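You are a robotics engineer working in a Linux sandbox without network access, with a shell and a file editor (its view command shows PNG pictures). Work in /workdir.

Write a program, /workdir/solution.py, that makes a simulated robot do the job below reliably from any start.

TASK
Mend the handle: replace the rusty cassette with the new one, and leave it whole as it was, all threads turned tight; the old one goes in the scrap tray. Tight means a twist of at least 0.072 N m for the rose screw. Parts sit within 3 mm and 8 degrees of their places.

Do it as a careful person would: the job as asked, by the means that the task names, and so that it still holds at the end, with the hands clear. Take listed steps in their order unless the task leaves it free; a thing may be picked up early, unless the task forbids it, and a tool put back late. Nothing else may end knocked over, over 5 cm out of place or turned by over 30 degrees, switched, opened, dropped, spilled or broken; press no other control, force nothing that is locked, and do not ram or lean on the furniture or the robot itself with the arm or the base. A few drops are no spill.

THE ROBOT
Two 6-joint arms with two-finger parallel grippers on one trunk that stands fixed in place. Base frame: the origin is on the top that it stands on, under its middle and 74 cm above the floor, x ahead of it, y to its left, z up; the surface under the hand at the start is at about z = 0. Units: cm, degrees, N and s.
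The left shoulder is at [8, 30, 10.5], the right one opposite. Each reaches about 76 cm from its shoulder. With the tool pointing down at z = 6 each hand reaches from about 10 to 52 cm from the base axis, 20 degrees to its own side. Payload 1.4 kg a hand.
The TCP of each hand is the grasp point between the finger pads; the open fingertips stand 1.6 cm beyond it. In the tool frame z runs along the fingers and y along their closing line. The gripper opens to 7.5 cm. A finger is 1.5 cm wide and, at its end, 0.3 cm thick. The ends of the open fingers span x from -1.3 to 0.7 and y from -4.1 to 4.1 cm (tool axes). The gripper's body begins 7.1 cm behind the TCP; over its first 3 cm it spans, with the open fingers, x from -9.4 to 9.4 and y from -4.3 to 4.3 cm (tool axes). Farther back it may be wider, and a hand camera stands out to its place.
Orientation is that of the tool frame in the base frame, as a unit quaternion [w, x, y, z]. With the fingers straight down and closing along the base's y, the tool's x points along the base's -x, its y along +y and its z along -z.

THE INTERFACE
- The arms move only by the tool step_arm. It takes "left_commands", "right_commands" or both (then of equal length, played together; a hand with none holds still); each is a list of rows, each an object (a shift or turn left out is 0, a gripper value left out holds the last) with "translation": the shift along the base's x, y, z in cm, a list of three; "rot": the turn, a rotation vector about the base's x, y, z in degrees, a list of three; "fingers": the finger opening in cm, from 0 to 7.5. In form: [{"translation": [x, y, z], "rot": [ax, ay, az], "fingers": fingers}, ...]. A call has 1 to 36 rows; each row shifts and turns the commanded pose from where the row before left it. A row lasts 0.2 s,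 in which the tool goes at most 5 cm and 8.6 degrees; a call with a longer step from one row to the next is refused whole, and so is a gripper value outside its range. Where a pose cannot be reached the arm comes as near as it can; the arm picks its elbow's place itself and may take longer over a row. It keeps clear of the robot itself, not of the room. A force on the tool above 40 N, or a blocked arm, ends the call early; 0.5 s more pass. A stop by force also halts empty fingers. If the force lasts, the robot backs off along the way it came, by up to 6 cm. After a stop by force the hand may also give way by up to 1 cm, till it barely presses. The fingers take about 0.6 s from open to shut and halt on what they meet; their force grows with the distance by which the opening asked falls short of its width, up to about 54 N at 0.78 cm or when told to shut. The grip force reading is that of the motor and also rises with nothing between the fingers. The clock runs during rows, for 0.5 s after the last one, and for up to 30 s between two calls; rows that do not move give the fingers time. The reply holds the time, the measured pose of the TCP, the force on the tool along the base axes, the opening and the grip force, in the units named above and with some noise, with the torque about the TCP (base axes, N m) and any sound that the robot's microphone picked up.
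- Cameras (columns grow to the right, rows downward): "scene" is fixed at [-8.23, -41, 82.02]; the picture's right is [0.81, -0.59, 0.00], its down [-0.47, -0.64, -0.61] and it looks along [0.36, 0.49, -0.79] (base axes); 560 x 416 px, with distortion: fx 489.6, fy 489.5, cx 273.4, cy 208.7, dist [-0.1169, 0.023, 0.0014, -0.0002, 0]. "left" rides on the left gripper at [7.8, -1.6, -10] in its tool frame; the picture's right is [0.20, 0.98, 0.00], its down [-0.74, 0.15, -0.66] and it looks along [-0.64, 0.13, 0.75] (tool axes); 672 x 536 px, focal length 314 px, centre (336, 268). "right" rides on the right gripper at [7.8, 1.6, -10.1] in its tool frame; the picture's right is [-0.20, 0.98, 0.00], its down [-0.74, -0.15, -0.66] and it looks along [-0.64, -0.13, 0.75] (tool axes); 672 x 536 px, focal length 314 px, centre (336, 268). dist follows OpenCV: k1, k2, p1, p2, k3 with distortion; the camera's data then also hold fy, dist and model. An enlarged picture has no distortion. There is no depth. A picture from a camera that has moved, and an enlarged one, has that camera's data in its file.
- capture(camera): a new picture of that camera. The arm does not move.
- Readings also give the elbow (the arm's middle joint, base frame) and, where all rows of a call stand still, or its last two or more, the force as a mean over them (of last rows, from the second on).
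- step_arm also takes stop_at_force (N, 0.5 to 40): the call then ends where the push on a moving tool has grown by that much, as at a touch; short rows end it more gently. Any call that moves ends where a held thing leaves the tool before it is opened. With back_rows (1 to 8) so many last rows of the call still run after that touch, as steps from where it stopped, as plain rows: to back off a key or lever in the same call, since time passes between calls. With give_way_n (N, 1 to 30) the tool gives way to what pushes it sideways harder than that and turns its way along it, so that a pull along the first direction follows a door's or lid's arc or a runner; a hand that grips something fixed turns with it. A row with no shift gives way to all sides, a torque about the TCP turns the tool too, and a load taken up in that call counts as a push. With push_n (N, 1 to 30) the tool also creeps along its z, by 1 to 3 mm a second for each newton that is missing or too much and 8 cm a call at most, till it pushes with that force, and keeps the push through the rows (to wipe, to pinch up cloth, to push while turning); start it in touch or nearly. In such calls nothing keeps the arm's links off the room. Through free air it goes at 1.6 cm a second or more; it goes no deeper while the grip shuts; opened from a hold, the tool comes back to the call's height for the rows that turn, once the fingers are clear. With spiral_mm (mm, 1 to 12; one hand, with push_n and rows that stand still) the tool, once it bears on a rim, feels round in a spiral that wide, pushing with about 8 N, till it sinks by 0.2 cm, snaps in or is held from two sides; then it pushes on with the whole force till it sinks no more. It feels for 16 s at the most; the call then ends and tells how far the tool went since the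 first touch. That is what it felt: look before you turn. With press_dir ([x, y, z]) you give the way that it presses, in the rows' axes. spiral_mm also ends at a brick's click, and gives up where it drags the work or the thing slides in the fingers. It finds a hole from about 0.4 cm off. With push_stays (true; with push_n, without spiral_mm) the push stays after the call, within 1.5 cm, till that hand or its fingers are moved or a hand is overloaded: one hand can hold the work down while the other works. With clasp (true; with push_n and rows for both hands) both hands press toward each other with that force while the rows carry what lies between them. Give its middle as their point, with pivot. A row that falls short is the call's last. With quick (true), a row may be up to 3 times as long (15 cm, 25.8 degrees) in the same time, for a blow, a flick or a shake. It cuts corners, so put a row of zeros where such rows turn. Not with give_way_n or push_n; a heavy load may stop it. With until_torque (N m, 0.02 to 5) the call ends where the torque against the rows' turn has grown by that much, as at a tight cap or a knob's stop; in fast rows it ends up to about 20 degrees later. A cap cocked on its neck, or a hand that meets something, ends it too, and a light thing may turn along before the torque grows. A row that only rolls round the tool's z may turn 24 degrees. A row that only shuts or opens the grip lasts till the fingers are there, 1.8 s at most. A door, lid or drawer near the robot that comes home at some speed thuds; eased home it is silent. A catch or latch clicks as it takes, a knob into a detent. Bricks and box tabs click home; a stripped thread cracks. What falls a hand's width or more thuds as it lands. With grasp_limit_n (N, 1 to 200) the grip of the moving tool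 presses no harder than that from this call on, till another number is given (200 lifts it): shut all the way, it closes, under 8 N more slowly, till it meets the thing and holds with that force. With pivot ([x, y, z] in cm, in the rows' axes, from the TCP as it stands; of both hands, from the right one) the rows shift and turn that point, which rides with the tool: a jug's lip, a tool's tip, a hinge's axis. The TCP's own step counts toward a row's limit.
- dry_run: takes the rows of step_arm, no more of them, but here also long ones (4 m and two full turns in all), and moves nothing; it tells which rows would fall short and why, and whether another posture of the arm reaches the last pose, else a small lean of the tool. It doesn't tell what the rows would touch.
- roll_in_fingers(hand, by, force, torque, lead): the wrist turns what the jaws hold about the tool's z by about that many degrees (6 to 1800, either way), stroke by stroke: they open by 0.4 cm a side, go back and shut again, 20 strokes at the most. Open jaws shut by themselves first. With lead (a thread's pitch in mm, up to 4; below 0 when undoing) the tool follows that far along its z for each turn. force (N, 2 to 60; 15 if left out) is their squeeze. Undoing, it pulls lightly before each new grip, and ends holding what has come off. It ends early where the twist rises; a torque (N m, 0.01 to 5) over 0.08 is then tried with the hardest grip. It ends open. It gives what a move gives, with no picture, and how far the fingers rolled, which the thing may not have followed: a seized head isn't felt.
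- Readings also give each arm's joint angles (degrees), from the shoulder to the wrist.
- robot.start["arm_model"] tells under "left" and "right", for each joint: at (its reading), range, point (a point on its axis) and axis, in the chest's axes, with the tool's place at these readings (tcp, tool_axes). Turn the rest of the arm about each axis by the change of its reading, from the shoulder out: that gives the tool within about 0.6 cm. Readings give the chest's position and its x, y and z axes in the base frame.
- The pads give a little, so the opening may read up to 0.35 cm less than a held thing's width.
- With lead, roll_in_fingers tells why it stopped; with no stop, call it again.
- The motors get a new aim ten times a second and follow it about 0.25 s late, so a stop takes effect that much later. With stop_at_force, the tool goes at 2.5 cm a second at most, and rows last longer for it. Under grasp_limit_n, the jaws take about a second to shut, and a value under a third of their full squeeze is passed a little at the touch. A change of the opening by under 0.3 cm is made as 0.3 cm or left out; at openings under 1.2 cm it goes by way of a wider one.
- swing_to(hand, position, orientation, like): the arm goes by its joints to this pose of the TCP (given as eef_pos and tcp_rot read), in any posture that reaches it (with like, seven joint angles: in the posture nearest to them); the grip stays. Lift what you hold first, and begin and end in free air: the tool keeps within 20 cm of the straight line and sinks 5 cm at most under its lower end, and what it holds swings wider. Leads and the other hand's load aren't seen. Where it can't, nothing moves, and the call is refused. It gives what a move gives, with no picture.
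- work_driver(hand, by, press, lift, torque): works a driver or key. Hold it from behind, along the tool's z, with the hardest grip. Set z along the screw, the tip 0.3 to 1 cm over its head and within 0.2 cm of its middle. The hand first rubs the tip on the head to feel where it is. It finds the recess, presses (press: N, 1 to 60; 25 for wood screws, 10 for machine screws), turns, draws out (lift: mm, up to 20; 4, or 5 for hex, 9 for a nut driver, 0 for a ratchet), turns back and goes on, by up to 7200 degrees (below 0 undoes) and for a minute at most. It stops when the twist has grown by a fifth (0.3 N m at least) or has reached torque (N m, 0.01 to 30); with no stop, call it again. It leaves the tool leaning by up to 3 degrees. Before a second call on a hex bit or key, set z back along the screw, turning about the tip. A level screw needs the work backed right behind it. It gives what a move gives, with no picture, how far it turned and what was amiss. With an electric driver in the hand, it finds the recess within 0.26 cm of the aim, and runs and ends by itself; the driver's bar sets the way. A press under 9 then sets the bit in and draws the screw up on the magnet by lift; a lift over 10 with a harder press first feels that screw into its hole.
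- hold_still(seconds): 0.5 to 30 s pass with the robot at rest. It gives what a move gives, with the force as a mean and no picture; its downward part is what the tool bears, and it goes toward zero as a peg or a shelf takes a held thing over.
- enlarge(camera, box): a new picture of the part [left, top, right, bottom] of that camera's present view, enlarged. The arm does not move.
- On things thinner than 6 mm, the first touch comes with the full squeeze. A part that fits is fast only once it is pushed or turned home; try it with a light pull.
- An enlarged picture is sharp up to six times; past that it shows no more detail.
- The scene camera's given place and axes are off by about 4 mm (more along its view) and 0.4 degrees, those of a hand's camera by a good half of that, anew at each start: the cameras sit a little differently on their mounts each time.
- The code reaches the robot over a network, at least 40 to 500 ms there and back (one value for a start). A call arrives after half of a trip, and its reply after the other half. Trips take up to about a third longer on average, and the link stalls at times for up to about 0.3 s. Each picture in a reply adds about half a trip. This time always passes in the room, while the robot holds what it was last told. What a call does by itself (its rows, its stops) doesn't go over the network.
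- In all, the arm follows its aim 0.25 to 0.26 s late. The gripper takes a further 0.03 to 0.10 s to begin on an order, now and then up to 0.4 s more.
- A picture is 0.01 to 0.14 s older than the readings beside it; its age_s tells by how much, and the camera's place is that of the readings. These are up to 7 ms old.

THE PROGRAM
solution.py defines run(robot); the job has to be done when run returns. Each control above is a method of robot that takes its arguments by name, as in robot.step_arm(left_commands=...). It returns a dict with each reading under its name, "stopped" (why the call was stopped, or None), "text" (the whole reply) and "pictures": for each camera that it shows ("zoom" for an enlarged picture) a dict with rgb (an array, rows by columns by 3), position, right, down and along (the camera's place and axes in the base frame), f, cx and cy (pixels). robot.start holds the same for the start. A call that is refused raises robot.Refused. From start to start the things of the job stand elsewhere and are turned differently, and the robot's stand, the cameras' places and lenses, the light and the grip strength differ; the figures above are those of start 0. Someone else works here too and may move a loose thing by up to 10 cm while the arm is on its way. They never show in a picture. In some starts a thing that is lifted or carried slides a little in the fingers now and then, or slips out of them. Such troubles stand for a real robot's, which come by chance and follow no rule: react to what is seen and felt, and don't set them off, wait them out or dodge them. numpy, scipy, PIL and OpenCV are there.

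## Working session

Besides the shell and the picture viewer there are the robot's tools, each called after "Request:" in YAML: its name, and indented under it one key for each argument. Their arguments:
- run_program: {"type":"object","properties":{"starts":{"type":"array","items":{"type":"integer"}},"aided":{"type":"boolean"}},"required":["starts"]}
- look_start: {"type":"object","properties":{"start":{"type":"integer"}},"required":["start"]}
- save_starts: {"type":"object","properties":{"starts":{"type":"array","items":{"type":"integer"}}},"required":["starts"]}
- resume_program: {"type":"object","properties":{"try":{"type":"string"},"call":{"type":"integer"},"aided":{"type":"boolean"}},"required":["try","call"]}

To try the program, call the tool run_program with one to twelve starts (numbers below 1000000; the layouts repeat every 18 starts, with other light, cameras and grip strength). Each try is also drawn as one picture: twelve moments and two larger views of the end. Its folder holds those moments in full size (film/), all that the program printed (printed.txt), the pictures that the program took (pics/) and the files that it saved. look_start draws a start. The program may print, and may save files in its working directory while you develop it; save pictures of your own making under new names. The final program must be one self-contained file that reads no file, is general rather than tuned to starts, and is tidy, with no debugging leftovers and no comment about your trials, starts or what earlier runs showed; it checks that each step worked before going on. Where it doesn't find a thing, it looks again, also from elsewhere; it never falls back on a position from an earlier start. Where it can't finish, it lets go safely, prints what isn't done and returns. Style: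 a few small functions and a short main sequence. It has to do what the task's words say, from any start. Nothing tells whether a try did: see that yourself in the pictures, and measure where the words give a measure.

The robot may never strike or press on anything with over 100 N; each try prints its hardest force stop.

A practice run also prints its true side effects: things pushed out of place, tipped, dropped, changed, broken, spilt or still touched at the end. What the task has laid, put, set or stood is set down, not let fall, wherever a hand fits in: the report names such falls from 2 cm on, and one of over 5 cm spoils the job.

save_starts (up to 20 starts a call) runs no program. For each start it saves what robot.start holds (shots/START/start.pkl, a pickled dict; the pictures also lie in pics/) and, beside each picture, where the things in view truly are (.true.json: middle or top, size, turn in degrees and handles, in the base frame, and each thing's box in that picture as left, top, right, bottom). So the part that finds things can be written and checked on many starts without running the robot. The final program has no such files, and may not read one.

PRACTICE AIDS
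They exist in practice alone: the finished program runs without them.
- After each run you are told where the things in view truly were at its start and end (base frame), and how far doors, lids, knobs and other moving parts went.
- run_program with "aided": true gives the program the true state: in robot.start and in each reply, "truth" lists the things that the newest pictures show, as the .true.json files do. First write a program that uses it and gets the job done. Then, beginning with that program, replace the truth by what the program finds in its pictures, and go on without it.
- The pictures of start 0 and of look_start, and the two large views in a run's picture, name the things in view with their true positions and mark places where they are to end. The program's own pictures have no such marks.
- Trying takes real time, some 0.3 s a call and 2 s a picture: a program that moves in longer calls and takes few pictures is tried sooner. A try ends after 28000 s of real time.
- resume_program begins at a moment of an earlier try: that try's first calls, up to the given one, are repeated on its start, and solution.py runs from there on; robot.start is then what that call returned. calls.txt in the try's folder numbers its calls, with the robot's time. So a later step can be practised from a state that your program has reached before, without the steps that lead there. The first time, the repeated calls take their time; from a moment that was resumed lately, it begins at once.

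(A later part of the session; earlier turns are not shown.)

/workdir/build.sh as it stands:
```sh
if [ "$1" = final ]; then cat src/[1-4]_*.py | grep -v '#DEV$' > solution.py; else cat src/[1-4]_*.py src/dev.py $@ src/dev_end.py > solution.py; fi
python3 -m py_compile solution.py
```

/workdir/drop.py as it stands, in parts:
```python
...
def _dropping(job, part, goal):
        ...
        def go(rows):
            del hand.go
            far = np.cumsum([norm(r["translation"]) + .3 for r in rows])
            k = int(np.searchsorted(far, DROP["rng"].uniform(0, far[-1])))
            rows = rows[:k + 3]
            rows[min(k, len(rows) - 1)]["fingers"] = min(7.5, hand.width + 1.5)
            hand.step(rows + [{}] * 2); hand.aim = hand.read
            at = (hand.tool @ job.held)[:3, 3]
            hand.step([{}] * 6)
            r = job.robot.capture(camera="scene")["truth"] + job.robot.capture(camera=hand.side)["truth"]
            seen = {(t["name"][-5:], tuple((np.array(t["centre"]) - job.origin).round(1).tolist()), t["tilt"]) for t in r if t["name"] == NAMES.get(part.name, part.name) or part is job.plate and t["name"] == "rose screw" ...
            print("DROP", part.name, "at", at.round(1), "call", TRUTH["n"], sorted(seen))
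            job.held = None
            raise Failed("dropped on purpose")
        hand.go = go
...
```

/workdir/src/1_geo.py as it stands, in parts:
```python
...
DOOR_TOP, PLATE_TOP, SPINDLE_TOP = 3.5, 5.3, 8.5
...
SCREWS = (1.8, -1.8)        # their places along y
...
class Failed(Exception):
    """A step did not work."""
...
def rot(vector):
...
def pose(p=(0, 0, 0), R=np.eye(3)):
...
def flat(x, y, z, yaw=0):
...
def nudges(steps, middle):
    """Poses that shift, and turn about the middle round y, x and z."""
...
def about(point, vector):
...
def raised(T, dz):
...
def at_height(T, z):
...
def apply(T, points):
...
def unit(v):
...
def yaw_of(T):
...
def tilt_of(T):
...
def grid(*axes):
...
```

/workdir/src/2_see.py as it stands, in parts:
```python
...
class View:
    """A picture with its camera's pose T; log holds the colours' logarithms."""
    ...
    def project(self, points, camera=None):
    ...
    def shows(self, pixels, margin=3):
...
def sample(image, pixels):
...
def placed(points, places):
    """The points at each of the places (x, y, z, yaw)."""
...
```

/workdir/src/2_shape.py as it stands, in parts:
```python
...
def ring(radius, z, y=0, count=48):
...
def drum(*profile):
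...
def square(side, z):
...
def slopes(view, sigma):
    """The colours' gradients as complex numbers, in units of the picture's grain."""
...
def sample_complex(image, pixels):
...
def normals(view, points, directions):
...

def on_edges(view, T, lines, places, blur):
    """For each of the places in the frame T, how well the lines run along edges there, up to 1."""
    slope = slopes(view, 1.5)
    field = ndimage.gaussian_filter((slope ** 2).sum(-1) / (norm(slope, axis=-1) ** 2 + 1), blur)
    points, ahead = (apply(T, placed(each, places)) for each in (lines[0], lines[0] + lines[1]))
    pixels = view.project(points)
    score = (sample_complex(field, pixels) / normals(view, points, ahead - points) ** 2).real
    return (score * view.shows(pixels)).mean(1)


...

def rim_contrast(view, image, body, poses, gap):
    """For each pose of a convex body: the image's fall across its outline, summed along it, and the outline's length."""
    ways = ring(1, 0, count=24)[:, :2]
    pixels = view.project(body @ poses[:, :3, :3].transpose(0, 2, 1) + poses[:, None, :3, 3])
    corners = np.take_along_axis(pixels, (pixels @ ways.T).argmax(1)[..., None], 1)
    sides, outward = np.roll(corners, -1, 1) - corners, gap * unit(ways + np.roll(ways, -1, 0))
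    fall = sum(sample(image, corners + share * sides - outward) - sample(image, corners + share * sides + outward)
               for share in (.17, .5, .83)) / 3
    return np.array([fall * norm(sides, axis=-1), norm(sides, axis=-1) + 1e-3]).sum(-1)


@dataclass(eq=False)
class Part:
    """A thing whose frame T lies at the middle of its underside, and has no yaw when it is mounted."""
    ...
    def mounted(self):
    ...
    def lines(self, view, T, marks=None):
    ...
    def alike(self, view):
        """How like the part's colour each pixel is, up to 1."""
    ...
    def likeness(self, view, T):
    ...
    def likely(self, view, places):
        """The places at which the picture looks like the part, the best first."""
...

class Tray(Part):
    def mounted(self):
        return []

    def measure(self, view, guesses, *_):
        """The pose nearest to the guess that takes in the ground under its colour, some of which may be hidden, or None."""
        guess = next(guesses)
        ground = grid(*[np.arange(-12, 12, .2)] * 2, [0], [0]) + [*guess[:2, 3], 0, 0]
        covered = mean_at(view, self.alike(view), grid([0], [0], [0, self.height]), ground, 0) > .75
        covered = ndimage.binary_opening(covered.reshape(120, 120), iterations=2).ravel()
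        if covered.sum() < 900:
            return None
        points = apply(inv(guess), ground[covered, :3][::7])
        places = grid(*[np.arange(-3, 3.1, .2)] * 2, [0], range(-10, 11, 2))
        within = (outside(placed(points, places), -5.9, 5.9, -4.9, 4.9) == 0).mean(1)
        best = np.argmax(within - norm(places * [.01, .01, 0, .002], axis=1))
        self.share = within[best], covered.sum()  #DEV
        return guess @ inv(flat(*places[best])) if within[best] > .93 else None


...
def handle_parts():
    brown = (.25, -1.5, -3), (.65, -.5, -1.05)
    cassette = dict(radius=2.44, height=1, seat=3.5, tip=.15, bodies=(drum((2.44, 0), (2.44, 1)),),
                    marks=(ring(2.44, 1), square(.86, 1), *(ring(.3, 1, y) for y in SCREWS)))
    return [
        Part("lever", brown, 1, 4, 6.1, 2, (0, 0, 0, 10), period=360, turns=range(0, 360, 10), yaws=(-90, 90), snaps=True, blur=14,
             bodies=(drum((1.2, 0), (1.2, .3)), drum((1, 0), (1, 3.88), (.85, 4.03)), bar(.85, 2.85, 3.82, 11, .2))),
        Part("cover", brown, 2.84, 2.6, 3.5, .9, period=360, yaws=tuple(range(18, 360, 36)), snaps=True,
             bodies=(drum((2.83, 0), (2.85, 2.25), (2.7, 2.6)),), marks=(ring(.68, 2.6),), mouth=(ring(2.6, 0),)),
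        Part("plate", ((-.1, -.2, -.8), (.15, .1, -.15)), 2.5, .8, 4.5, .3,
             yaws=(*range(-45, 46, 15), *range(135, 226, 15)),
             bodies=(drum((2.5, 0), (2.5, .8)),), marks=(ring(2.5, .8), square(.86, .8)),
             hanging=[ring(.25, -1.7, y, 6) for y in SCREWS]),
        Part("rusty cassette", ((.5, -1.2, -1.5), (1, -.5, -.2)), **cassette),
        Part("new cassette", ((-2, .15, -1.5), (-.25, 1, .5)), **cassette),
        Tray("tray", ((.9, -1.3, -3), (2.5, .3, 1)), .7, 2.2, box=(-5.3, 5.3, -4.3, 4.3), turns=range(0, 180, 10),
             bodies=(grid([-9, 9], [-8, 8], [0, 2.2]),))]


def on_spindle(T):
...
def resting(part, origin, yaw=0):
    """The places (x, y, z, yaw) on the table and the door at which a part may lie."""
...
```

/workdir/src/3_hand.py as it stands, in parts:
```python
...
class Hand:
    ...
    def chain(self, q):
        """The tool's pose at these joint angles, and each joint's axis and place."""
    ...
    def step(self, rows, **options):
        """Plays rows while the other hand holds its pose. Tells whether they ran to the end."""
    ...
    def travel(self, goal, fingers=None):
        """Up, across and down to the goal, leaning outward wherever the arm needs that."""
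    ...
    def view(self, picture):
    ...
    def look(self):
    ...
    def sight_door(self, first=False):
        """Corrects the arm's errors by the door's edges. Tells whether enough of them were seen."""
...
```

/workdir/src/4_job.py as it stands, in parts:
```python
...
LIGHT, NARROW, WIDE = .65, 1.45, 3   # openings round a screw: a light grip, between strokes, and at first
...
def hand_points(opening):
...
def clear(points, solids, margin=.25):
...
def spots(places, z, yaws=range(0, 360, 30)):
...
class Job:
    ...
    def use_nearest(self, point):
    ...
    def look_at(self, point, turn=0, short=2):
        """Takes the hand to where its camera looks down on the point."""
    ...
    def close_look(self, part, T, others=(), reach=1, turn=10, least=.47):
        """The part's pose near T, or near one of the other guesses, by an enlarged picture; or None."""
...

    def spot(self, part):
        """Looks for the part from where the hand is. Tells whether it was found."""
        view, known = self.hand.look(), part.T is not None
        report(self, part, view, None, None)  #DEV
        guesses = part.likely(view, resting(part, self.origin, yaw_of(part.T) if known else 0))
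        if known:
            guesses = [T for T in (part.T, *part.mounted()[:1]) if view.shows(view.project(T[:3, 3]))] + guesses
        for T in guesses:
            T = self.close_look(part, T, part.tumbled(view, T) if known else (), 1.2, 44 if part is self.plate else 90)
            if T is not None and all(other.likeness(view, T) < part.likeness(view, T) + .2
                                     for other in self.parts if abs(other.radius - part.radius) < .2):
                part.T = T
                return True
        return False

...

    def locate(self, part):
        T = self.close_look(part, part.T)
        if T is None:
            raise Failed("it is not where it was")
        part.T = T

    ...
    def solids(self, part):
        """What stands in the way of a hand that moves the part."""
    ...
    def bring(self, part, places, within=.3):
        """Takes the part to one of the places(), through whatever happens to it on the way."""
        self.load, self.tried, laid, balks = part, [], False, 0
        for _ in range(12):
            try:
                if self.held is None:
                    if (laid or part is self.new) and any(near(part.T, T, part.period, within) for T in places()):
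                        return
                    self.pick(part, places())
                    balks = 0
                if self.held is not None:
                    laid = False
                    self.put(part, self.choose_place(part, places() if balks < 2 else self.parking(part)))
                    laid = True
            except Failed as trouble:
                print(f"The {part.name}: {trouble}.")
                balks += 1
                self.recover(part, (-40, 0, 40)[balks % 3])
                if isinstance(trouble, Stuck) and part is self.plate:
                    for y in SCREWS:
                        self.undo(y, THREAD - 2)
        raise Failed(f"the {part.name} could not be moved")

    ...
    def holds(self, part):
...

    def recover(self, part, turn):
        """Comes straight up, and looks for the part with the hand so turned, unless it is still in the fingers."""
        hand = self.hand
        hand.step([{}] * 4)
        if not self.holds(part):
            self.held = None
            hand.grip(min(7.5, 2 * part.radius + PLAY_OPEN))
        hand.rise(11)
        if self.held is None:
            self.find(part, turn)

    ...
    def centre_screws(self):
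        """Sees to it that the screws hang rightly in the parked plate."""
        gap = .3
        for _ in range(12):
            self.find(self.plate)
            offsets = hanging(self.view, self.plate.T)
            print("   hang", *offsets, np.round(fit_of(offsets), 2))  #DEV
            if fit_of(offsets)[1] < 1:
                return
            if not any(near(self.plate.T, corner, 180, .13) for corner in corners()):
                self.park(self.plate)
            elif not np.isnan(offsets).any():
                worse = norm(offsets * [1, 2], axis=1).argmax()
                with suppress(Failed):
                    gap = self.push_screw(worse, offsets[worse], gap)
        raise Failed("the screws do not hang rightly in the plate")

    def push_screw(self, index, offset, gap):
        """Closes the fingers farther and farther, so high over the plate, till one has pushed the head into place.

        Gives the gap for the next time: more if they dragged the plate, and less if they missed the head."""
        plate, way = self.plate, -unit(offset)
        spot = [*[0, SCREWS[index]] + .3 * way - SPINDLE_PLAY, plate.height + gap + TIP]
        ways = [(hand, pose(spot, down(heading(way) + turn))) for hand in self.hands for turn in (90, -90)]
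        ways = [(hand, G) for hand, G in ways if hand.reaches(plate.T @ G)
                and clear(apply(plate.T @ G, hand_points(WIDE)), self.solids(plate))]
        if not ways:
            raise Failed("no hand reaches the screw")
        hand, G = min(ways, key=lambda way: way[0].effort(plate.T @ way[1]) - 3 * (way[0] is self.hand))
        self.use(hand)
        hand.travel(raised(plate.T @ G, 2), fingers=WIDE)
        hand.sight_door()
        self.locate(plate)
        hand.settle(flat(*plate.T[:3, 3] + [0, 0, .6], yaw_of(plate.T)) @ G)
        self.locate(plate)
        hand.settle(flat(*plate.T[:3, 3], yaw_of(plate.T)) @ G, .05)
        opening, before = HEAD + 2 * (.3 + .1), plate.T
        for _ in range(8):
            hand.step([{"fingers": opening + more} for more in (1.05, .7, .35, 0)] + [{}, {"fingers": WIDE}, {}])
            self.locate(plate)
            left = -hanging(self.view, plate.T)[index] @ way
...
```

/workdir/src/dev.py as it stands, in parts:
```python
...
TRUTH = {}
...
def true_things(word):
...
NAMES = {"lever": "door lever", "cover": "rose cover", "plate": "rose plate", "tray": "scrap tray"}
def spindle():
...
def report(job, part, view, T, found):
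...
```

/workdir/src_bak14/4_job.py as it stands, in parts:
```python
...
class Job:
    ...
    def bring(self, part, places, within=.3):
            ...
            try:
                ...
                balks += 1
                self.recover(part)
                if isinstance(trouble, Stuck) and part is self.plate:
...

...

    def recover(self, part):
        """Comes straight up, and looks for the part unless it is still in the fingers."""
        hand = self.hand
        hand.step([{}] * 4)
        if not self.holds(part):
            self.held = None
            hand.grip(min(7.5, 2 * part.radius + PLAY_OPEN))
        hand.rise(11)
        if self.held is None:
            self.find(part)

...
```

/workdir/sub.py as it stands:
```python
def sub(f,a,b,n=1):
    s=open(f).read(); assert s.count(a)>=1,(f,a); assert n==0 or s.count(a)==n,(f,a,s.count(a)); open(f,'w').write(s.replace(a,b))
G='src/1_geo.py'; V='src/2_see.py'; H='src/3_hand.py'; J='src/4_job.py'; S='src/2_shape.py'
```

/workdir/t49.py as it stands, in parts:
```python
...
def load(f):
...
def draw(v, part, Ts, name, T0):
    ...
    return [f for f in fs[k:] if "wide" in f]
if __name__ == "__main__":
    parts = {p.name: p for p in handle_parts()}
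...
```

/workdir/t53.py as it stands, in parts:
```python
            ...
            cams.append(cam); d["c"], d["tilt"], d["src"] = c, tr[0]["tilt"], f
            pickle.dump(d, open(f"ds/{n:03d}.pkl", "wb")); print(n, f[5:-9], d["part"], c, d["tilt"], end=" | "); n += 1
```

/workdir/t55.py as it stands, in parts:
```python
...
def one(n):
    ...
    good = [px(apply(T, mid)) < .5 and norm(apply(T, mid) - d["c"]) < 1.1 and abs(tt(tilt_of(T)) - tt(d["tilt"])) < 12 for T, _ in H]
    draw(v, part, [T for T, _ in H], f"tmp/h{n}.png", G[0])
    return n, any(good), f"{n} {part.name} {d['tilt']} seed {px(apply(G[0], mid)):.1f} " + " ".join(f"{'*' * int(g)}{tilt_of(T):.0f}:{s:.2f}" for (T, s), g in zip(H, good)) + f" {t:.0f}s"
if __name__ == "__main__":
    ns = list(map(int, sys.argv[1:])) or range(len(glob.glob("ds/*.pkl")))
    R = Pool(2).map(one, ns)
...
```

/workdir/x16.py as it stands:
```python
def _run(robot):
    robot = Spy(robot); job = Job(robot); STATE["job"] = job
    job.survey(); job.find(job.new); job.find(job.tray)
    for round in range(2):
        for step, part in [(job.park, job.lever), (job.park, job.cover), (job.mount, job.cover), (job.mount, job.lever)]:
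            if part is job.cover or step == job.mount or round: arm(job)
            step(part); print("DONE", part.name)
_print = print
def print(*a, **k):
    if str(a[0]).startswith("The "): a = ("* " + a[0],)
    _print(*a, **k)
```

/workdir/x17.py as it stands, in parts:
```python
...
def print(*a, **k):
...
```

View /workdir/tmp/m.png

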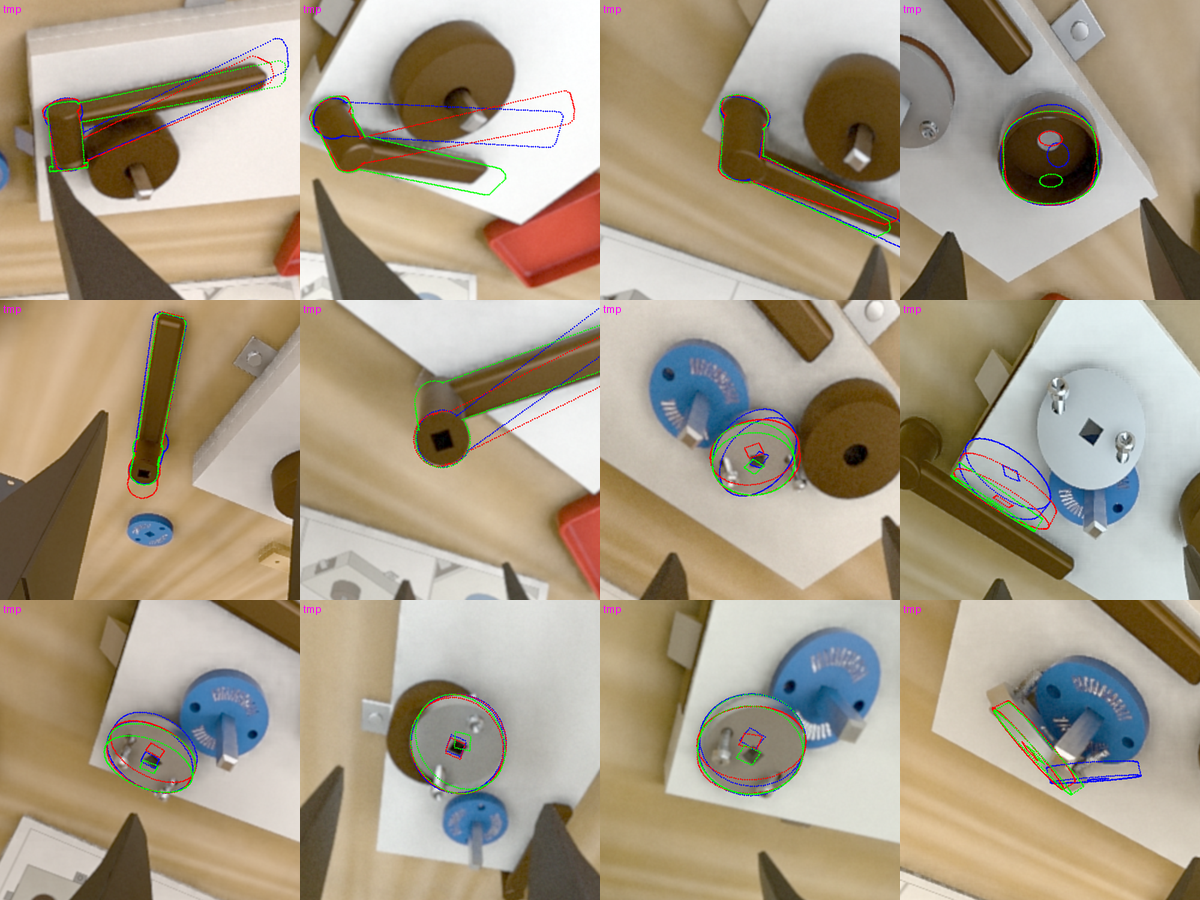

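```bash
cd /workdir && cat > t56.py <<'EOF'
from t49 import *
import os
from multiprocessing import Pool
parts = {p.name: p for p in handle_parts()}
EDGE, COL, BASE, MARK = (float(os.environ.get(k, d)) for k, d in (("EDGE", .6), ("COL", .5), ("BASE", .3), ("MARK", 1)))
def edge_field(view, blur):
    slope = slopes(view, 1)
    return ndimage.gaussian_filter((slope ** 2).sum(-1) / (norm(slope, axis=-1) ** 2 + 1), blur)
def rim(view, image, field, body, poses, gap, col):
    ways = ring(1, 0, count=24)[:, :2]
    pixels = view.project(body @ poses[:, :3, :3].transpose(0, 2, 1) + poses[:, None, :3, 3])
    corners = np.take_along_axis(pixels, (pixels @ ways.T).argmax(1)[..., None], 1)
    sides, outward = np.roll(corners, -1, 1) - corners, unit(ways + np.roll(ways, -1, 0))
    fall = sum((col * (sample(image, at - gap * outward) - sample(image, at + gap * outward))
               + EDGE * (sample_complex(field, at) / (outward @ [1, 1j]) ** 2).real) * view.shows(at)
               for at in (corners + share * sides for share in (.17, .5, .83))) / 3
    w = norm(sides, axis=-1)
    return np.array([fall * w, w + 1e-3]).sum(-1)
def tumbled(self, views, T):
    def score_in(view, alike, poses, gap):
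        scale = view.scale(T[:3, 3])
        image, field = cv2.GaussianBlur(alike, (0, 0), gap * scale / 2), edge_field(view, gap * scale / 2) * (1 + gap)
        out = []
        for some in poses:
            fall, length = sum(rim(view, image, field, points[::2], some, gap * scale, COL) for points in self.bodies)
            s = fall / length
            above = ((view.T[:3, 3] - some[:, :3, 3]) * some[:, :3, 2]).sum(1) > self.height / 2
            for marks, shown in ((self.marks[:1], above), (self.mouth, ~above)):
                for mark in marks:
                    fall, length = rim(view, image, field, mark[::2], some, gap * scale, 0)
                    s += MARK * shown * (fall / length - BASE * EDGE) / 2
            out.append(s)
        return np.array(out)
    body, alikes = np.concatenate(self.bodies), [self.alike(view) for view in views]
    best, middle = np.repeat(raised(T, .7)[None], 30, 0), (body.min(0) + body.max(0)) / 2
    random, is_round = np.random.default_rng(0), not any(self.box)
    wide = (1.3, 1.3, 1.3, 40, 40, 0) if is_round else (3, 3, 1, 120, 12, 180)
    if self.mouth: best[::2] = best[::2] @ about(middle, [0, 180, 0])
    for i, gap in enumerate(np.maximum(.55 * .82 ** np.arange(11), .12)):
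        steps = random.normal(size=(30, 150 if i else 1000, 6))
        steps *= np.minimum(wide, (.8, .8, .8, 30, 30, 10)) * .72 ** i if i else wide
        steps[:, 0] = 0
        poses = np.array([each @ nudges(some, middle) for each, some in zip(best, steps)])
        score = sum(score_in(view, alike, poses, gap) for view, alike in zip(views, alikes)) / len(views)
        best, score = poses[range(30), score.argmax(1)], score.max(1)
    for _ in range(3):
        if score.max() > .1:
            found = best[score.argmax()]
            yield found, score.max()
            score[norm(best[:, :3, 2] - found[:3, 2], axis=1) < .2] = 0
def groups():
    G = {}
    for f in sorted(glob.glob("ds/*.pkl")):
        d = pickle.load(open(f, "rb")); G.setdefault((d["src"].split("/")[1], d["part"], *np.round(d["c"])), []).append(int(f[3:6]))
    return list(G.values())
def one(ns):
    D = [load(f"ds/{n:03d}.pkl") for n in ns]; d = D[0][0]; views = [v for _, v in D]; part = parts[d["part"]]
    body = np.concatenate(part.bodies); mid = (body.min(0) + body.max(0)) / 2
    G = [T for v in views for T in part.likely(v, resting(part, d["origin"]))]
    px = lambda p: norm((p - d["c"])[:2])
    G = sorted(G, key=lambda T: px(apply(T, mid)))
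    if not G: return 0, f"{ns} {part.name} {d['tilt']} no seed"
    t = time.time(); H = list(tumbled(part, views, G[0])); t = time.time() - t
    tt = (lambda a: min(a, 180 - a)) if part.name == "plate" else (lambda a: a)
    good = [norm(apply(T, mid) - d["c"]) < .6 + .5 * (len(ns) == 1) and abs(tt(tilt_of(T)) - tt(d["tilt"])) < 9 for T, _ in H]
    for n, v in zip(ns, views): draw(v, part, [T for T, _ in H][:2], f"tmp/h{n}.png", G[0])
    return bool(good and good[0]), f"{ns} {part.name} {d['tilt']} s{px(apply(G[0], mid)):.1f} " + " ".join(f"{'*' * int(g)}{tilt_of(T):.0f}:{s:.2f}" for (T, s), g in zip(H, good)) + f" {t:.0f}s"
if __name__ == "__main__":
    GS = [g for g in groups() if not sys.argv[1:] or set(g) & set(map(int, sys.argv[1:]))]
    R = Pool(2).map(one, GS, 1)
    print("multi", sum(r[0] for r, g in zip(R, GS) if len(g) > 1), "of", sum(len(g) > 1 for g in GS), "single", sum(r[0] for r, g in zip(R, GS) if len(g) == 1), "of", sum(len(g) == 1 for g in GS))
    print(" | ".join(r[1] for r in R if not r[0] or sys.argv[1:] or os.environ.get("ALL")))
EOF
export OMP_NUM_THREADS=1 OPENBLAS_NUM_THREADS=1; time ALL=1 python3 t56.py
```

```text
multi 14 of 18 single 9 of 16
[0, 1, 2] cover 23 s0.0 *26:0.97 157:0.86 146:0.59 10s | [3, 4] cover 39 s0.3 *39:1.12 143:1.05 147:0.67 7s | [5, 6, 7] lever 91 s3.2 *92:0.63 64:0.58 137:0.53 11s | [8] cover 21 s0.2 *20:1.15 160:1.06 146:0.93 3s | [9, 10, 11] lever 15 s1.7 *13:0.67 44:0.52 33:0.51 10s | [12, 13, 14] cover 39 s0.3 *38:1.07 144:0.99 115:0.90 9s | [15, 16] cover 164 s0.2 *164:0.92 18:0.72 168:0.69 6s | [17] cover 24 s0.5 *23:1.15 159:1.07 139:0.95 3s | [18] cover 180 s0.3 78:0.94 144:0.92 137:0.92 3s | [19] cover 40 s0.3 *40:1.04 142:1.01 88:0.76 3s | [20, 21, 22] lever 179 s0.3 *179:0.62 15:0.53 4:0.51 9s | [23]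 cover 25 s0.3 *25:1.19 156:1.11 117:0.89 3s | [24] lever 91 s10.7 30:0.44 158:0.44 145:0.43 3s | [25] lever 15 s1.2 *13:0.74 143:0.60 94:0.58 3s | [26] lever 179 s0.2 27:0.75 51:0.68 25:0.66 3s | [27] cover 17 s0.2 *20:1.13 157:1.10 144:1.08 3s | [28] plate 180 s0.3 *3:0.92 54:0.88 2s | [29, 30, 31] plate 15 s0.3 *14:0.43 3:0.36 6s | [32] plate 180 s0.7 15:0.53 74:0.51 28:0.49 2s | [33, 34, 35] plate 120 no seed | [36] plate 0 s1.8 86:0.75 *7:0.73 *6:0.68 2s | [37, 38] plate 26 s2.0 20:0.45 74:0.45 13:0.44 4s | [39] plate 180 s1.0 16:0.48 86:0.44 53:0.42 2s | [40] plate 180 s0.2 *1:0.90 18:0.86 35:0.86 2s | [41] plate 12 s0.3 16:0.60 84:0.51 98:0.51 2s | [42, 43, 44] plate 0 s0.4 *2:0.67 23:0.52 6s | [45, 46] plate 12 s0.3 *11:0.57 21:0.55 4s | [47, 48, 49] plate 15 s0.3 *14:0.59 25:0.52 6s | [50, 51, 52] plate 60 s0.6 *61:0.43 *66:0.29 91:0.26 7s | [53, 54] plate 13 s0.4 *22:0.67 *20:0.61 72:0.51 5s | [55] plate 180 s0.1 *2:0.95 63:0.91 36:0.89 2s | [56, 57] plate 28 s0.4 23:0.56 67:0.48 *19:0.47 5s | [58, 59, 60] plate 58 s0.4 14:0.50 123:0.21 7s | [61, 62, 63] plate 50 s0.3 *47:0.69 51:0.61 8s
real	1m30.827s
user	2m52.567s
sys	0m2.719s
```

```bash
cd /workdir && python3 - <<'EOF'
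import glob, re, numpy as np, collections
S = collections.defaultdict(list)
for f in glob.glob("runs/11[24]_start*/log.txt"):
    for l in open(f):
        m = re.match(r"\s+see (lever|cover|plate|rusty cassette|new cassette) \[(.*?)\].*-> \[.*\] ([\d.]+) \|", l)
        if m:
            p = np.array(m[2].split(), float)
            where = "held" if p[2] > 6.5 or (m[1] != "lever" and p[2] > 4.7) or (m[1] == "lever" and 1.5 < p[2] < 5.5) or (0.9 < p[2] < 3.2) else "spindle" if np.hypot(*p[:2]) < .6 else "lying"
            S[m[1], where].append(float(m[3]))
for k in sorted(S): print(k, len(S[k]), np.percentile(S[k], [0, 5, 25, 50, 100]).round(2))
EOF
```

```text
('cover', 'held') 49 [0.66 0.86 0.89 0.9  0.93]
('cover', 'lying') 58 [0.49 0.55 0.87 0.89 0.95]
('cover', 'spindle') 46 [0.8  0.82 0.85 0.87 0.95]
('lever', 'held') 50 [0.47 0.48 0.61 0.7  0.88]
('lever', 'lying') 47 [0.65 0.76 0.9  0.93 0.96]
('lever', 'spindle') 46 [0.77 0.84 0.89 0.92 0.97]
('new cassette', 'held') 28 [0.82 0.83 0.84 0.84 0.88]
('new cassette', 'lying') 60 [0.76 0.84 0.98 0.98 0.99]
('new cassette', 'spindle') 24 [0.85 0.85 0.86 0.87 0.89]
('plate', 'held') 137 [0.65 0.74 0.8  0.82 0.9 ]
('plate', 'lying') 159 [0.49 0.58 0.84 0.92 0.98]
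('plate', 'spindle') 81 [0.62 0.66 0.72 0.81 0.94]
('rusty cassette', 'held') 1 [0.86 0.86 0.86 0.86 0.86]
('rusty cassette', 'lying') 50 [0.6  0.81 0.85 0.93 0.99]
('rusty cassette', 'spindle') 26 [0.81 0.84 0.87 0.88 0.9 ]
```

```bash
cd /workdir && python3 - <<'EOF'
from sub import *
sub(S, '''def on_edges(view, T, lines, places, blur):
    """For each of the places in the frame T, how well the lines run along edges there, up to 1."""
    slope = slopes(view, 1.5)
    field = ndimage.gaussian_filter((slope ** 2).sum(-1) / (norm(slope, axis=-1) ** 2 + 1), blur)
    points, ahead = (apply(T, placed(each, places)) for each in (lines[0], lines[0] + lines[1]))
    pixels = view.project(points)
    score = (sample_complex(field, pixels) / normals(view, points, ahead - points) ** 2).real
''', '''def edge_field(view, blur):
    """At an edge, the square of its normal as a complex number."""
    slope = slopes(view, 1.5)
    return ndimage.gaussian_filter((slope ** 2).sum(-1) / (norm(slope, axis=-1) ** 2 + 1), blur)


def on_edges(view, T, lines, places, blur):
    """For each of the places in the frame T, how well the lines run along edges there, up to 1."""
    points, ahead = (apply(T, placed(each, places)) for each in (lines[0], lines[0] + lines[1]))
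    pixels = view.project(points)
    score = (sample_complex(edge_field(view, blur), pixels) / normals(view, points, ahead - points) ** 2).real
''')
s = open(S).read()
a, b = s.index("def rim_contrast"), s.index("@dataclass")
s = s[:a] + '''def rim_support(view, field, inside, body, poses, gap):
    """For each pose of a convex body: along its outline, the sums of edges, of the fall of inside, and of 1."""
    ways = ring(1, 0, count=24)[:, :2]
    pixels = view.project(body[::2] @ poses[:, :3, :3].transpose(0, 2, 1) + poses[:, None, :3, 3])
    corners = np.take_along_axis(pixels, (pixels @ ways.T).argmax(1)[..., None], 1)
    sides, outward = np.roll(corners, -1, 1) - corners, unit(ways + np.roll(ways, -1, 0))
    return sum(np.array([(sample_complex(field, at) / (outward @ [1, 1j]) ** 2).real * view.shows(at),
                         sample(inside, at - gap * outward) - sample(inside, at + gap * outward), np.ones(at.shape[:2])])
               * (norm(sides, axis=-1) + 1e-3) for at in (corners + share * sides for share in (.17, .5, .83))).sum(-1)


''' + s[b:]
a, b = s.index("    def tumbled"), s.index("class Tray")
s = s[:a] + '''    def support(self, view, poses, gap):
        """How well each of the poses suits the view's edges and colours, to within the gap."""
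        pixels = gap * view.scale(poses[0, :3, 3])
        images = (1 + gap) * edge_field(view, pixels / 2), cv2.GaussianBlur(self.alike(view), (0, 0), pixels / 2)
        edges, fall, length = sum(rim_support(view, *images, body, poses, pixels) for body in self.bodies)
        score = (.6 * edges + .5 * fall) / length
        top = ((view.T[:3, 3] - poses[:, :3, 3]) * poses[:, :3, 2]).sum(1) > self.height / 2
        for mark, shown in chain(product(self.marks[:1], [top]), product(self.mouth, [~top])):
            edges, _, length = rim_support(view, *images, mark, poses, pixels)
            score += .3 * shown * (edges / length - .3)
        return score

    def tumbled(self, views, seeds):
        """The pose, however tilted, that best suits all the views. Many guesses climb, and the worst drop out."""
        body, random = np.concatenate(self.bodies), np.random.default_rng(0)
        middle = (body.min(0) + body.max(0)) / 2
        best = np.resize([raised(T, .7) @ about(middle, [0, turn, 0]) for T in seeds for turn in (0, 180)], (72, 4, 4))
        wide = (3, 3, 1, 60, 12, 180) if any(self.box) else (1.3, 1.3, 1.3, 40, 40, 0)
        for i, gap in enumerate(np.maximum(.55 * .82 ** np.arange(11), .12)):
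            steps = random.normal(size=(len(best), 200 if i else 500, 6))
            steps *= np.minimum(wide, (.8, .8, .8, 30, 30, 10)) * .72 ** i if i else wide
            steps[:, 0] = 0
            poses = np.array([T @ nudges(some, middle) for T, some in zip(best, steps)])
            score = np.mean([self.support(view, poses.reshape(-1, 4, 4), gap) for view in views], 0).reshape(len(best), -1)
            kept = np.argsort(-score.max(1))[:len(best) * 4 // 5]
            best = poses[kept, score.argmax(1)[kept]]
        self.score = score.max()  #DEV
        return best[0] @ about(middle, [0, 180 * (best[0, 2, 2] < 0 and not any(self.box) and not self.mouth), 0])


class Plate(Part):
    def measure(self, view, guesses, reach, turn, least):
        """Its square hole leaves a quarter turn open, which the screws' holes tell."""
        T = super().measure(view, guesses, reach, min(turn, 44), least)
        if T is None or turn < 45 or on_spindle(T):
            return T
        rough = np.minimum(norm(slopes(view, 1.5), axis=-1), 1.5)
        holes = np.array([ring(.3, self.height, y) for y in SCREWS])
        return max(T, T @ flat(0, 0, 0, 90), key=lambda T: sample(rough, view.project(apply(T, holes))).mean(1).prod())


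''' + s[b:]
s = s.replace('Part("plate", ((-.1, -.2, -.8), (.15, .1, -.15)), 2.5, .8, 4.5, .3,\n             yaws', 'Plate("plate", ((-.1, -.2, -.8), (.15, .1, -.15)), 2.5, .8, 4.5, .3,\n              yaws')
s = s.replace('''             bodies=(drum((2.5, 0), (2.5, .8)),), marks=(ring(2.5, .8), square(.86, .8)),
             hanging''', '''              bodies=(drum((2.5, 0), (2.5, .8)),), marks=(ring(2.5, .8), square(.86, .8)),
              hanging''')
open(S, "w").write(s)
EOF
cat > t57.py <<'EOF'
from t49 import *
import os
from multiprocessing import Pool
parts = {p.name: p for p in handle_parts()}
def groups():
    G = {}
    for f in sorted(glob.glob("ds/*.pkl")):
        d = pickle.load(open(f, "rb")); G.setdefault((d["src"].split("/")[1], d["part"], *np.round(d["c"])), []).append(int(f[3:6]))
    return [g for g in G.values() if len(g) > 1]
def one(ns):
    D = [load(f"ds/{n:03d}.pkl") for n in ns]; d = D[0][0]; views = [v for _, v in D]; part = parts[d["part"]]
    body = np.concatenate(part.bodies); mid = (body.min(0) + body.max(0)) / 2
    G = [T for v in views for T in part.likely(v, resting(part, d["origin"]))]
    if not G: return 0, f"{ns} {part.name} {d['tilt']} no seed"
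    t = time.time(); T = part.tumbled(views, G); t = time.time() - t
    tt = (lambda a: min(a, 180 - a)) if part.name == "plate" else (lambda a: a)
    good = norm(apply(T, mid) - d["c"]) < .6 and abs(tt(tilt_of(T)) - tt(d["tilt"])) < 9
    for n, v in zip(ns, views): draw(v, part, [T], f"tmp/h{n}.png", T)
    return good, f"{ns} {part.name} {d['tilt']} {'*' * int(good)}{tilt_of(T):.0f} {norm(apply(T, mid) - d['c']):.1f} {part.score:.2f} {t:.0f}s"
if __name__ == "__main__":
    GS = [g for g in groups() if not sys.argv[1:] or set(g) & set(map(int, sys.argv[1:]))]
    R = Pool(2).map(one, GS, 1)
    print(sum(r[0] for r in R), "of", len(R)); print(" | ".join(r[1] for r in R if not r[0] or sys.argv[1:] or os.environ.get("ALL")))
EOF
export OMP_NUM_THREADS=1 OPENBLAS_NUM_THREADS=1; time ALL=1 python3 t57.py; free -g | head -2
```

```text
13 of 18
[0, 1, 2] cover 23 *25 0.0 1.00 10s | [3, 4] cover 39 *39 0.3 1.17 7s | [5, 6, 7] lever 91 67 0.7 0.62 10s | [9, 10, 11] lever 15 *13 0.2 0.71 10s | [12, 13, 14] cover 39 *39 0.2 1.10 10s | [15, 16] cover 164 *165 0.1 0.93 7s | [20, 21, 22] lever 179 *179 0.2 0.65 10s | [29, 30, 31] plate 15 *16 0.1 0.43 7s | [33, 34, 35] plate 120 no seed | [37, 38] plate 26 59 6.2 0.62 4s | [42, 43, 44] plate 0 *3 0.1 0.66 8s | [45, 46] plate 12 *13 0.6 0.58 5s | [47, 48, 49] plate 15 *15 0.1 0.58 7s | [50, 51, 52] plate 60 *55 0.4 0.46 8s | [53, 54] plate 13 *21 0.2 0.71 5s | [56, 57] plate 28 23 0.7 0.59 5s | [58, 59, 60] plate 58 12 2.9 0.54 7s | [61, 62, 63] plate 50 *46 0.0 0.69 7s
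               total        used        free      shared  buff/cache   available
Mem:               3           0           3           0           0           3
real	1m8.461s
user	1m52.506s
sys	0m17.823s
```

```bash
cd /workdir && python3 - <<'EOF'
from sub import *
s = open(S).read()
a, b = s.index("    def tumbled"), s.index("class Plate")
s = s[:a] + '''    def tumbled(self, views, seeds):
        """The pose, however tilted, that best suits all the views. Many guesses climb, and the worst drop out."""
        body, random = np.concatenate(self.bodies), np.random.default_rng(0)
        middle = (body.min(0) + body.max(0)) / 2
        best = np.resize([raised(T, .7) @ about(middle, [0, turn, 0]) for T in seeds for turn in (0, 180)], (120, 4, 4))
        spread = np.array((3, 3, 1, 60, 12, 180) if any(self.box) else (1.5, 1.5, 1.3, 40, 40, 0))
        for gap in np.maximum(.6 * .88 ** np.arange(16), .12):
            steps = random.normal(size=(len(best), 250, 6)) * spread * random.uniform(.2, 1.2, (250, 1))
            steps[:, 0] = 0
            poses = np.array([T @ nudges(some, middle) for T, some in zip(best, steps)])
            score = np.mean([self.support(view, poses.reshape(-1, 4, 4), gap) for view in views], 0).reshape(len(best), -1)
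            kept = np.argsort(-score.max(1))[:len(best) * 3 // 4 + 1]
            best, spread = poses[kept, score.argmax(1)[kept]], np.minimum(spread, [1.5, 1.5, 1.3, 40, 30, 25]) * .8
        self.score = score.max()  #DEV
        return best[0] @ about(middle, [0, 180 * (best[0, 2, 2] < 0 and not any(self.box) and not self.mouth), 0])


''' + s[b:]
open(S, "w").write(s)
sub(S, "def rim_support(view, field, inside, body, poses, gap):", "def rim_support(view, field, inside, body, poses, gap, power=.5):")
sub(S, "* (norm(sides, axis=-1) + 1e-3) for", "* (norm(sides, axis=-1) ** power + 1e-3) for")
sub(S, "body, poses, pixels) for body in self.bodies)", "body, poses, pixels, 1 if any(self.box) else .5) for body in self.bodies)")
s = open("t57.py").read()
s = s.replace('    if not G:', '    G += [flat(*(d["c"][:2] + np.random.default_rng(ns[0]).normal(0, 2, 2) + p), 3.5) for p in grid([-3, 0, 3], [-3, 0, 3])]\n    if not G:')
open("t57.py", "w").write(s)
EOF
export OMP_NUM_THREADS=1 OPENBLAS_NUM_THREADS=1; time ALL=1 python3 t57.py
```

```text
10 of 18
[0, 1, 2] cover 23 *25 0.1 1.00 15s | [3, 4] cover 39 *39 0.3 1.16 11s | [5, 6, 7] lever 91 *90 0.1 0.64 17s | [9, 10, 11] lever 15 *13 0.2 0.72 15s | [12, 13, 14] cover 39 144 0.4 1.07 16s | [15, 16] cover 164 *164 0.1 0.93 10s | [20, 21, 22] lever 179 *178 0.1 0.65 17s | [29, 30, 31] plate 15 26 0.2 0.42 11s | [33, 34, 35] plate 120 64 1.3 0.68 11s | [37, 38] plate 26 59 6.4 0.55 7s | [42, 43, 44] plate 0 *0 0.2 0.66 11s | [45, 46] plate 12 11 0.7 0.59 7s | [47, 48, 49] plate 15 *15 0.1 0.59 10s | [50, 51, 52] plate 60 *55 0.4 0.44 11s | [53, 54] plate 13 22 0.2 0.70 7s | [56, 57] plate 28 24 0.7 0.57 8s | [58, 59, 60] plate 58 13 2.9 0.55 10s | [61, 62, 63] plate 50 *47 0.1 0.70 11s
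real	1m49.600s
user	3m0.985s
sys	0m26.735s
```

```bash
cd /workdir && python3 - <<'EOF'
from sub import *
sub(S, "            steps[:, 0] = 0\n", "            steps[:, :2] = [0] * 6, [0, 0, 0, 180, 0, 0]\n")
sub(S, "def rim_support(view, field, inside, body, poses, gap, power=.5):", "def rim_support(view, field, inside, body, poses, gap):")
sub(S, "* (norm(sides, axis=-1) ** power + 1e-3) for", "* (norm(sides, axis=-1) + 1e-3) for")
sub(S, "body, poses, pixels, 1 if any(self.box) else .5) for body in self.bodies)", "body, poses, pixels) for body in self.bodies)")
s = open(J).read()
a, b = s.index("    def spot(self, part):"), s.index("    def locate(self, part):")
s = s[:a] + '''    def confirm(self, part, T, reach, least):
        """Tells whether a close look shows the part near T, and not another of its size. Notes its pose."""
        T, view = self.close_look(part, T, (), reach, 90, least), self.hand.wide
        if T is None or any(other.likeness(view, T) > part.likeness(view, T) + .2
                            for other in self.parts if abs(other.radius - part.radius) < .2):
            return False
        part.T = T
        return True

    def spot(self, part, least=.47):
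        """Looks for the part from where the hand is. Tells whether it was found, lying level or as it lay."""
        view, known = self.hand.look(), part.T is not None
        report(self, part, view, None, None)  #DEV
        guesses = part.likely(view, resting(part, self.origin, yaw_of(part.T) if known else 0))
        if known:
            guesses = [T for T in (part.T, *part.mounted()[:1]) if view.shows(view.project(T[:3, 3]))] + guesses
        return any(self.confirm(part, T, 1.2, least) for T in guesses)

    def walk_round(self, part, point):
        """Looks at the point from two more sides. Tells whether the part was found, however it lies."""
        views = [self.hand.wide]
        for turn in (-60, 60):
            self.look_at(point, turn)
            self.hand.sight_door()
            views.append(self.hand.wide)
            report(self, part, views[-1], None, None)  #DEV
        seeds = [T for view in views for T in part.likely(view, resting(part, self.origin))]
        T = part.tumbled(views, seeds + spots(point + grid([-3, 0, 3], [-3, 0, 3]), DOOR_TOP, [0]))
        print("ROUND", part.name, apply(T, np.ptp(np.concatenate(part.bodies), axis=0) / 2 + np.concatenate(part.bodies).min(0)).round(1), round(tilt_of(T)), round(part.score, 2), [((np.array(c) - spindle()).round(1).tolist(), t) for c, _, t in true_things(NAMES.get(part.name, part.name))] if TRUTH.get("start") else "")  #DEV
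        return self.confirm(part, T, .6, .55)

    def find(self, part, fallen=False):
        """Looks for the part where it was or seems to be, then all over the table."""
        scene = View(self.robot.capture(camera="scene")["pictures"]["scene"])
        scene.T = pose(-self.origin) @ scene.T
        hints = [T[:2, 3] for T in (part.T, *part.likely(scene, resting(part, self.origin))[:1]) if T is not None]
        table = grid([16, 28, 40], np.arange(-40, 40, 14)) - self.origin[:2]
        for point in hints + sorted(table, key=lambda point: norm(point - (hints + [0])[0])):
            self.use_nearest(point)
            self.look_at(point)
            self.hand.sight_door()
            if (self.spot(part, .85) or self.walk_round(part, point)) if fallen else self.spot(part):
                return
        raise Failed(f"the {part.name} cannot be found")

''' + s[b:]
open(J, "w").write(s)
sub(J, "self.recover(part, (-40, 0, 40)[balks % 3])", "self.recover(part)")
sub(J, '''    def recover(self, part, turn):
        """Comes straight up, and looks for the part with the hand so turned, unless it is still in the fingers."""
        hand = self.hand
        hand.step([{}] * 4)
        if not self.holds(part):
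            self.held = None
''', '''    def recover(self, part):
        """Comes straight up, and looks for the part unless it is still in the fingers."""
        hand = self.hand
        hand.step([{}] * 4)
        if not self.holds(part):
            if self.held is not None and norm((hand.tool @ self.held - part.T)[:2, 3]) > 2:
                part.T = at_height(hand.tool @ self.held, DOOR_TOP)
            self.held = None
''')
sub(J, "self.find(part, turn)", "self.find(part, fallen=True)")
sub(J, '''            elif not np.isnan(offsets).any():
                worse = norm(offsets * [1, 2], axis=1).argmax()
''', '''            else:   # a head that is not seen leans far over, in an unknown way
                offsets = np.where(np.isnan(offsets), rot([0, 0, 90 * attempt])[0, :2], offsets)
                worse = norm(offsets * [1, 2], axis=1).argmax()
''')
sub(J, '''        gap = .3
        for _ in range(12):''', '''        gap = .3
        for attempt in range(12):''')
sub(J, "and clear(apply(plate.T @ G, hand_points(WIDE)), self.solids(plate))]", "and clear(apply(plate.T @ G, hand_points(wide)), self.solids(plate))]")
sub(J, "hand.travel(raised(plate.T @ G, 2), fingers=WIDE)", "hand.travel(raised(plate.T @ G, 2), fingers=wide)")
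sub(J, "plate, way = self.plate, -unit(offset)", "plate, way, wide = self.plate, -unit(offset), WIDE + 2 * norm(offset)")
sub(J, '''hand.step([{"fingers": opening + more} for more in (1.05, .7, .35, 0)] + [{}, {"fingers": WIDE}, {}])''',
  '''hand.step([{"fingers": each} for each in np.arange(opening, wide, .35)[::-1]] + [{}, {"fingers": wide}, {}])''')
d = open("drop.py").read()
d = d.replace('            job.held = None\n', '').replace("job.origin).round(1)", "spindle()).round(1)")
open("drop.py", "w").write(d)
EOF
grep -n "def holds" -A2 src/4_job.py; sh build.sh drop.py x16.py && echo built
```

```text
363:    def holds(self, part):
364-        return self.held is not None and abs(self.hand.width - 2 * part.radius) < .5
365-
built
```

Request:
run_program:
  starts: [0,1,3,4,5,7]
  aided: true

```text
start 0: the program ran to its end; ended at 883 s after 435 calls; force stops 0; side effects: none; picture: runs/119_start0/film.png
truly, at the start (base frame, cm): rose cover middle [23.0, -12.5, 4.8], turned -90.0 degrees; door lever middle [23.0, -7.6, 8.1], turned -90.0 degrees; handle scrap top [33.6, 15.8, 0.4], turned -76.0 degrees; scrap tray middle [33.6, 15.8, 1.1], turned -76.0 degrees; door handle leaflet middle [54.1, 4.1, 13.3], turned -96.0 degrees; cross screwdriver middle [12.7, 7.0, 1.5], turned -109.0 degrees
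truly, at the end (base frame, cm): new cassette middle [25.3, -23.7, 0.5], turned 161.0 degrees; rose plate middle [23.0, -12.5, 4.9], turned -90.0 degrees; rose screw middle [23.0, -10.7, 4.2], turned -90.0 degrees; rose screw middle [23.0, -14.3, 4.2], turned -90.0 degrees; rose cover middle [23.0, -12.5, 4.8], turned 6.0 degrees; door lever middle [19.0, -9.7, 4.4], turned -89.0 degrees; rusty cassette middle [23.0, -12.5, 4.0], turned -90.0 degrees; handle scrap top [33.6, 15.8, 0.4], turned -76.0 degrees; cross screwdriver middle [15.0, 6.0, 1.5], turned -105.0 degrees; scrap tray middle [33.6, 15.8, 1.1], turned -76.0 degrees; door handle leaflet middle [54.1, 4.1, 13.3], turned -96.0 degrees
RESULT failed the lever could not be moved 865.4

start 1: the program ran to its end; ended at 1148 s after 651 calls; force stops 0; side effects: none; picture: runs/119_start1/film.png
truly, at the start (base frame, cm): new cassette middle [22.5, -20.5, 0.5], turned 69.0 degrees; rose cover middle [28.0, -2.5, 4.8], turned -90.0 degrees; door lever middle [28.0, 2.4, 8.1], turned -90.0 degrees; handle scrap top [38.5, 27.8, 0.4], turned -76.0 degrees; scrap tray middle [38.5, 27.8, 1.1], turned -76.0 degrees; cross screwdriver middle [19.6, 22.6, 1.5], turned -113.0 degrees; door handle leaflet middle [57.5, -4.6, 13.3], turned -97.0 degrees
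truly, at the end (base frame, cm): new cassette middle [22.5, -20.5, 0.5], turned 69.0 degrees; rose cover middle [28.0, -2.5, 4.8], turned -70.0 degrees; door lever middle [19.1, -8.4, 1.0], turned -30.0 degrees; handle scrap top [38.5, 27.8, 0.4], turned -76.0 degrees; scrap tray middle [38.5, 27.8, 1.1], turned -76.0 degrees; cross screwdriver middle [19.6, 22.6, 1.5], turned -113.0 degrees; door handle leaflet middle [57.5, -4.6, 13.3], turned -97.0 degrees
RESULT failed the lever cannot be found 1134.3

start 3: the program ran to its end; ended at 1236 s after 587 calls; force stops 0; side effects: none; picture: runs/119_start3/film.png
truly, at the start (base frame, cm): new cassette middle [31.5, -44.4, 0.5], turned -88.0 degrees; rose cover middle [23.0, -17.5, 4.8], turned -90.0 degrees; door lever middle [23.0, -12.6, 8.1], turned -90.0 degrees; scrap tray middle [31.2, 17.5, 1.1], turned -98.0 degrees; door handle leaflet middle [53.7, -8.4, 13.3], turned -101.0 degrees; cross screwdriver middle [11.0, 10.6, 1.5], turned -94.0 degrees
truly, at the end (base frame, cm): new cassette middle [31.5, -44.4, 0.5], turned -88.0 degrees; rose plate middle [23.0, -17.5, 4.9], turned -90.0 degrees; rose cover middle [23.0, -17.5, 4.8], turned -72.0 degrees; door lever middle [20.0, -15.0, 4.5], turned -114.0 degrees; scrap tray middle [31.2, 17.5, 1.1], turned -98.0 degrees; cross screwdriver middle [11.0, 10.6, 1.5], turned -94.0 degrees; door handle leaflet middle [53.7, -8.4, 13.3], turned -101.0 degrees
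RESULT failed the lever could not be moved 1221.6

start 4: the program ran to its end; ended at 1146 s after 626 calls; force stops 0; side effects: none; picture: runs/119_start4/film.png
truly, at the start (base frame, cm): new cassette middle [13.8, -6.8, 0.5], turned -51.0 degrees; rose cover middle [28.0, -2.5, 4.8], turned -90.0 degrees; door lever middle [28.0, 2.4, 8.1], turned -90.0 degrees; handle scrap top [36.3, 20.9, 0.4], turned -111.0 degrees; scrap tray middle [36.3, 20.9, 1.1], turned -111.0 degrees; cross screwdriver middle [21.3, 31.2, 1.5], turned -109.0 degrees; door handle leaflet middle [57.9, 0.4, 13.3], turned -80.0 degrees
truly, at the end (base frame, cm): new cassette middle [13.8, -6.8, 0.5], turned -51.0 degrees; rose plate middle [28.0, -2.5, 4.9], turned -90.0 degrees; rose screw middle [28.0, -4.3, 4.2], turned -90.0 degrees; rose cover middle [28.0, -2.5, 4.8], turned -63.0 degrees; door lever middle [28.0, 2.4, 8.1], turned -90.0 degrees; rusty cassette middle [28.0, -2.5, 4.0], turned -90.0 degrees; handle scrap top [36.3, 20.9, 0.4], turned -111.0 degrees; cross screwdriver middle [21.3, 31.2, 1.5], turned -109.0 degrees; scrap tray middle [36.3, 20.9, 1.1], turned -111.0 degrees; door handle leaflet middle [57.9, 0.4, 13.3], turned -80.0 degrees
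RESULT ended 1146.2

start 5: the program ran to its end; ended at 649 s after 371 calls; force stops 0; side effects: none; picture: runs/119_start5/film.png
truly, at the start (base frame, cm): new cassette middle [19.7, -23.1, 0.5], turned -162.0 degrees; rose cover middle [33.0, -7.5, 4.8], turned -90.0 degrees; door lever middle [33.0, -2.6, 8.1], turned -90.0 degrees; handle scrap top [46.1, 24.4, 0.4], turned -105.0 degrees; scrap tray middle [46.1, 24.4, 1.1], turned -105.0 degrees; door handle leaflet middle [65.0, -11.7, 13.3], turned -97.0 degrees
truly, at the end (base frame, cm): new cassette middle [19.7, -23.1, 0.5], turned -162.0 degrees; rose plate middle [33.0, -7.5, 4.9], turned -90.0 degrees; rose cover middle [33.0, -7.5, 4.8], turned -92.0 degrees; door lever middle [28.2, 1.3, 2.8], turned -136.0 degrees; handle scrap top [46.1, 24.4, 0.4], turned -105.0 degrees; cross screwdriver middle [20.1, 12.4, 1.5], turned -58.0 degrees; scrap tray middle [46.1, 24.4, 1.1], turned -105.0 degrees; door handle leaflet middle [65.0, -11.7, 13.3], turned -97.0 degrees
RESULT failed the lever could not be moved 633.9

start 7: the program ran to its end; ended at 1087 s after 489 calls; force stops 0; side effects: none; picture: runs/119_start7/film.png
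truly, at the start (base frame, cm): new cassette middle [17.6, -20.1, 0.5], turned 5.0 degrees; rose cover middle [33.0, -7.5, 4.8], turned -90.0 degrees; door lever middle [33.0, -2.6, 8.1], turned -90.0 degrees; handle scrap top [45.1, 23.2, 0.4], turned -109.0 degrees; scrap tray middle [45.1, 23.2, 1.1], turned -109.0 degrees; cross screwdriver middle [18.9, 16.7, 1.5], turned -115.0 degrees; door handle leaflet middle [64.3, -7.8, 13.3], turned -86.0 degrees
truly, at the end (base frame, cm): new cassette middle [17.6, -20.1, 0.5], turned 5.0 degrees; rose cover middle [33.0, -7.5, 4.8], turned -90.0 degrees; door lever middle [29.9, -7.2, 4.5], turned -85.0 degrees; handle scrap top [45.1, 23.2, 0.4], turned -109.0 degrees; cross screwdriver middle [18.9, 16.7, 1.5], turned -115.0 degrees; scrap tray middle [45.1, 23.2, 1.1], turned -109.0 degrees
RESULT failed the lever cannot be found 1069.7
```

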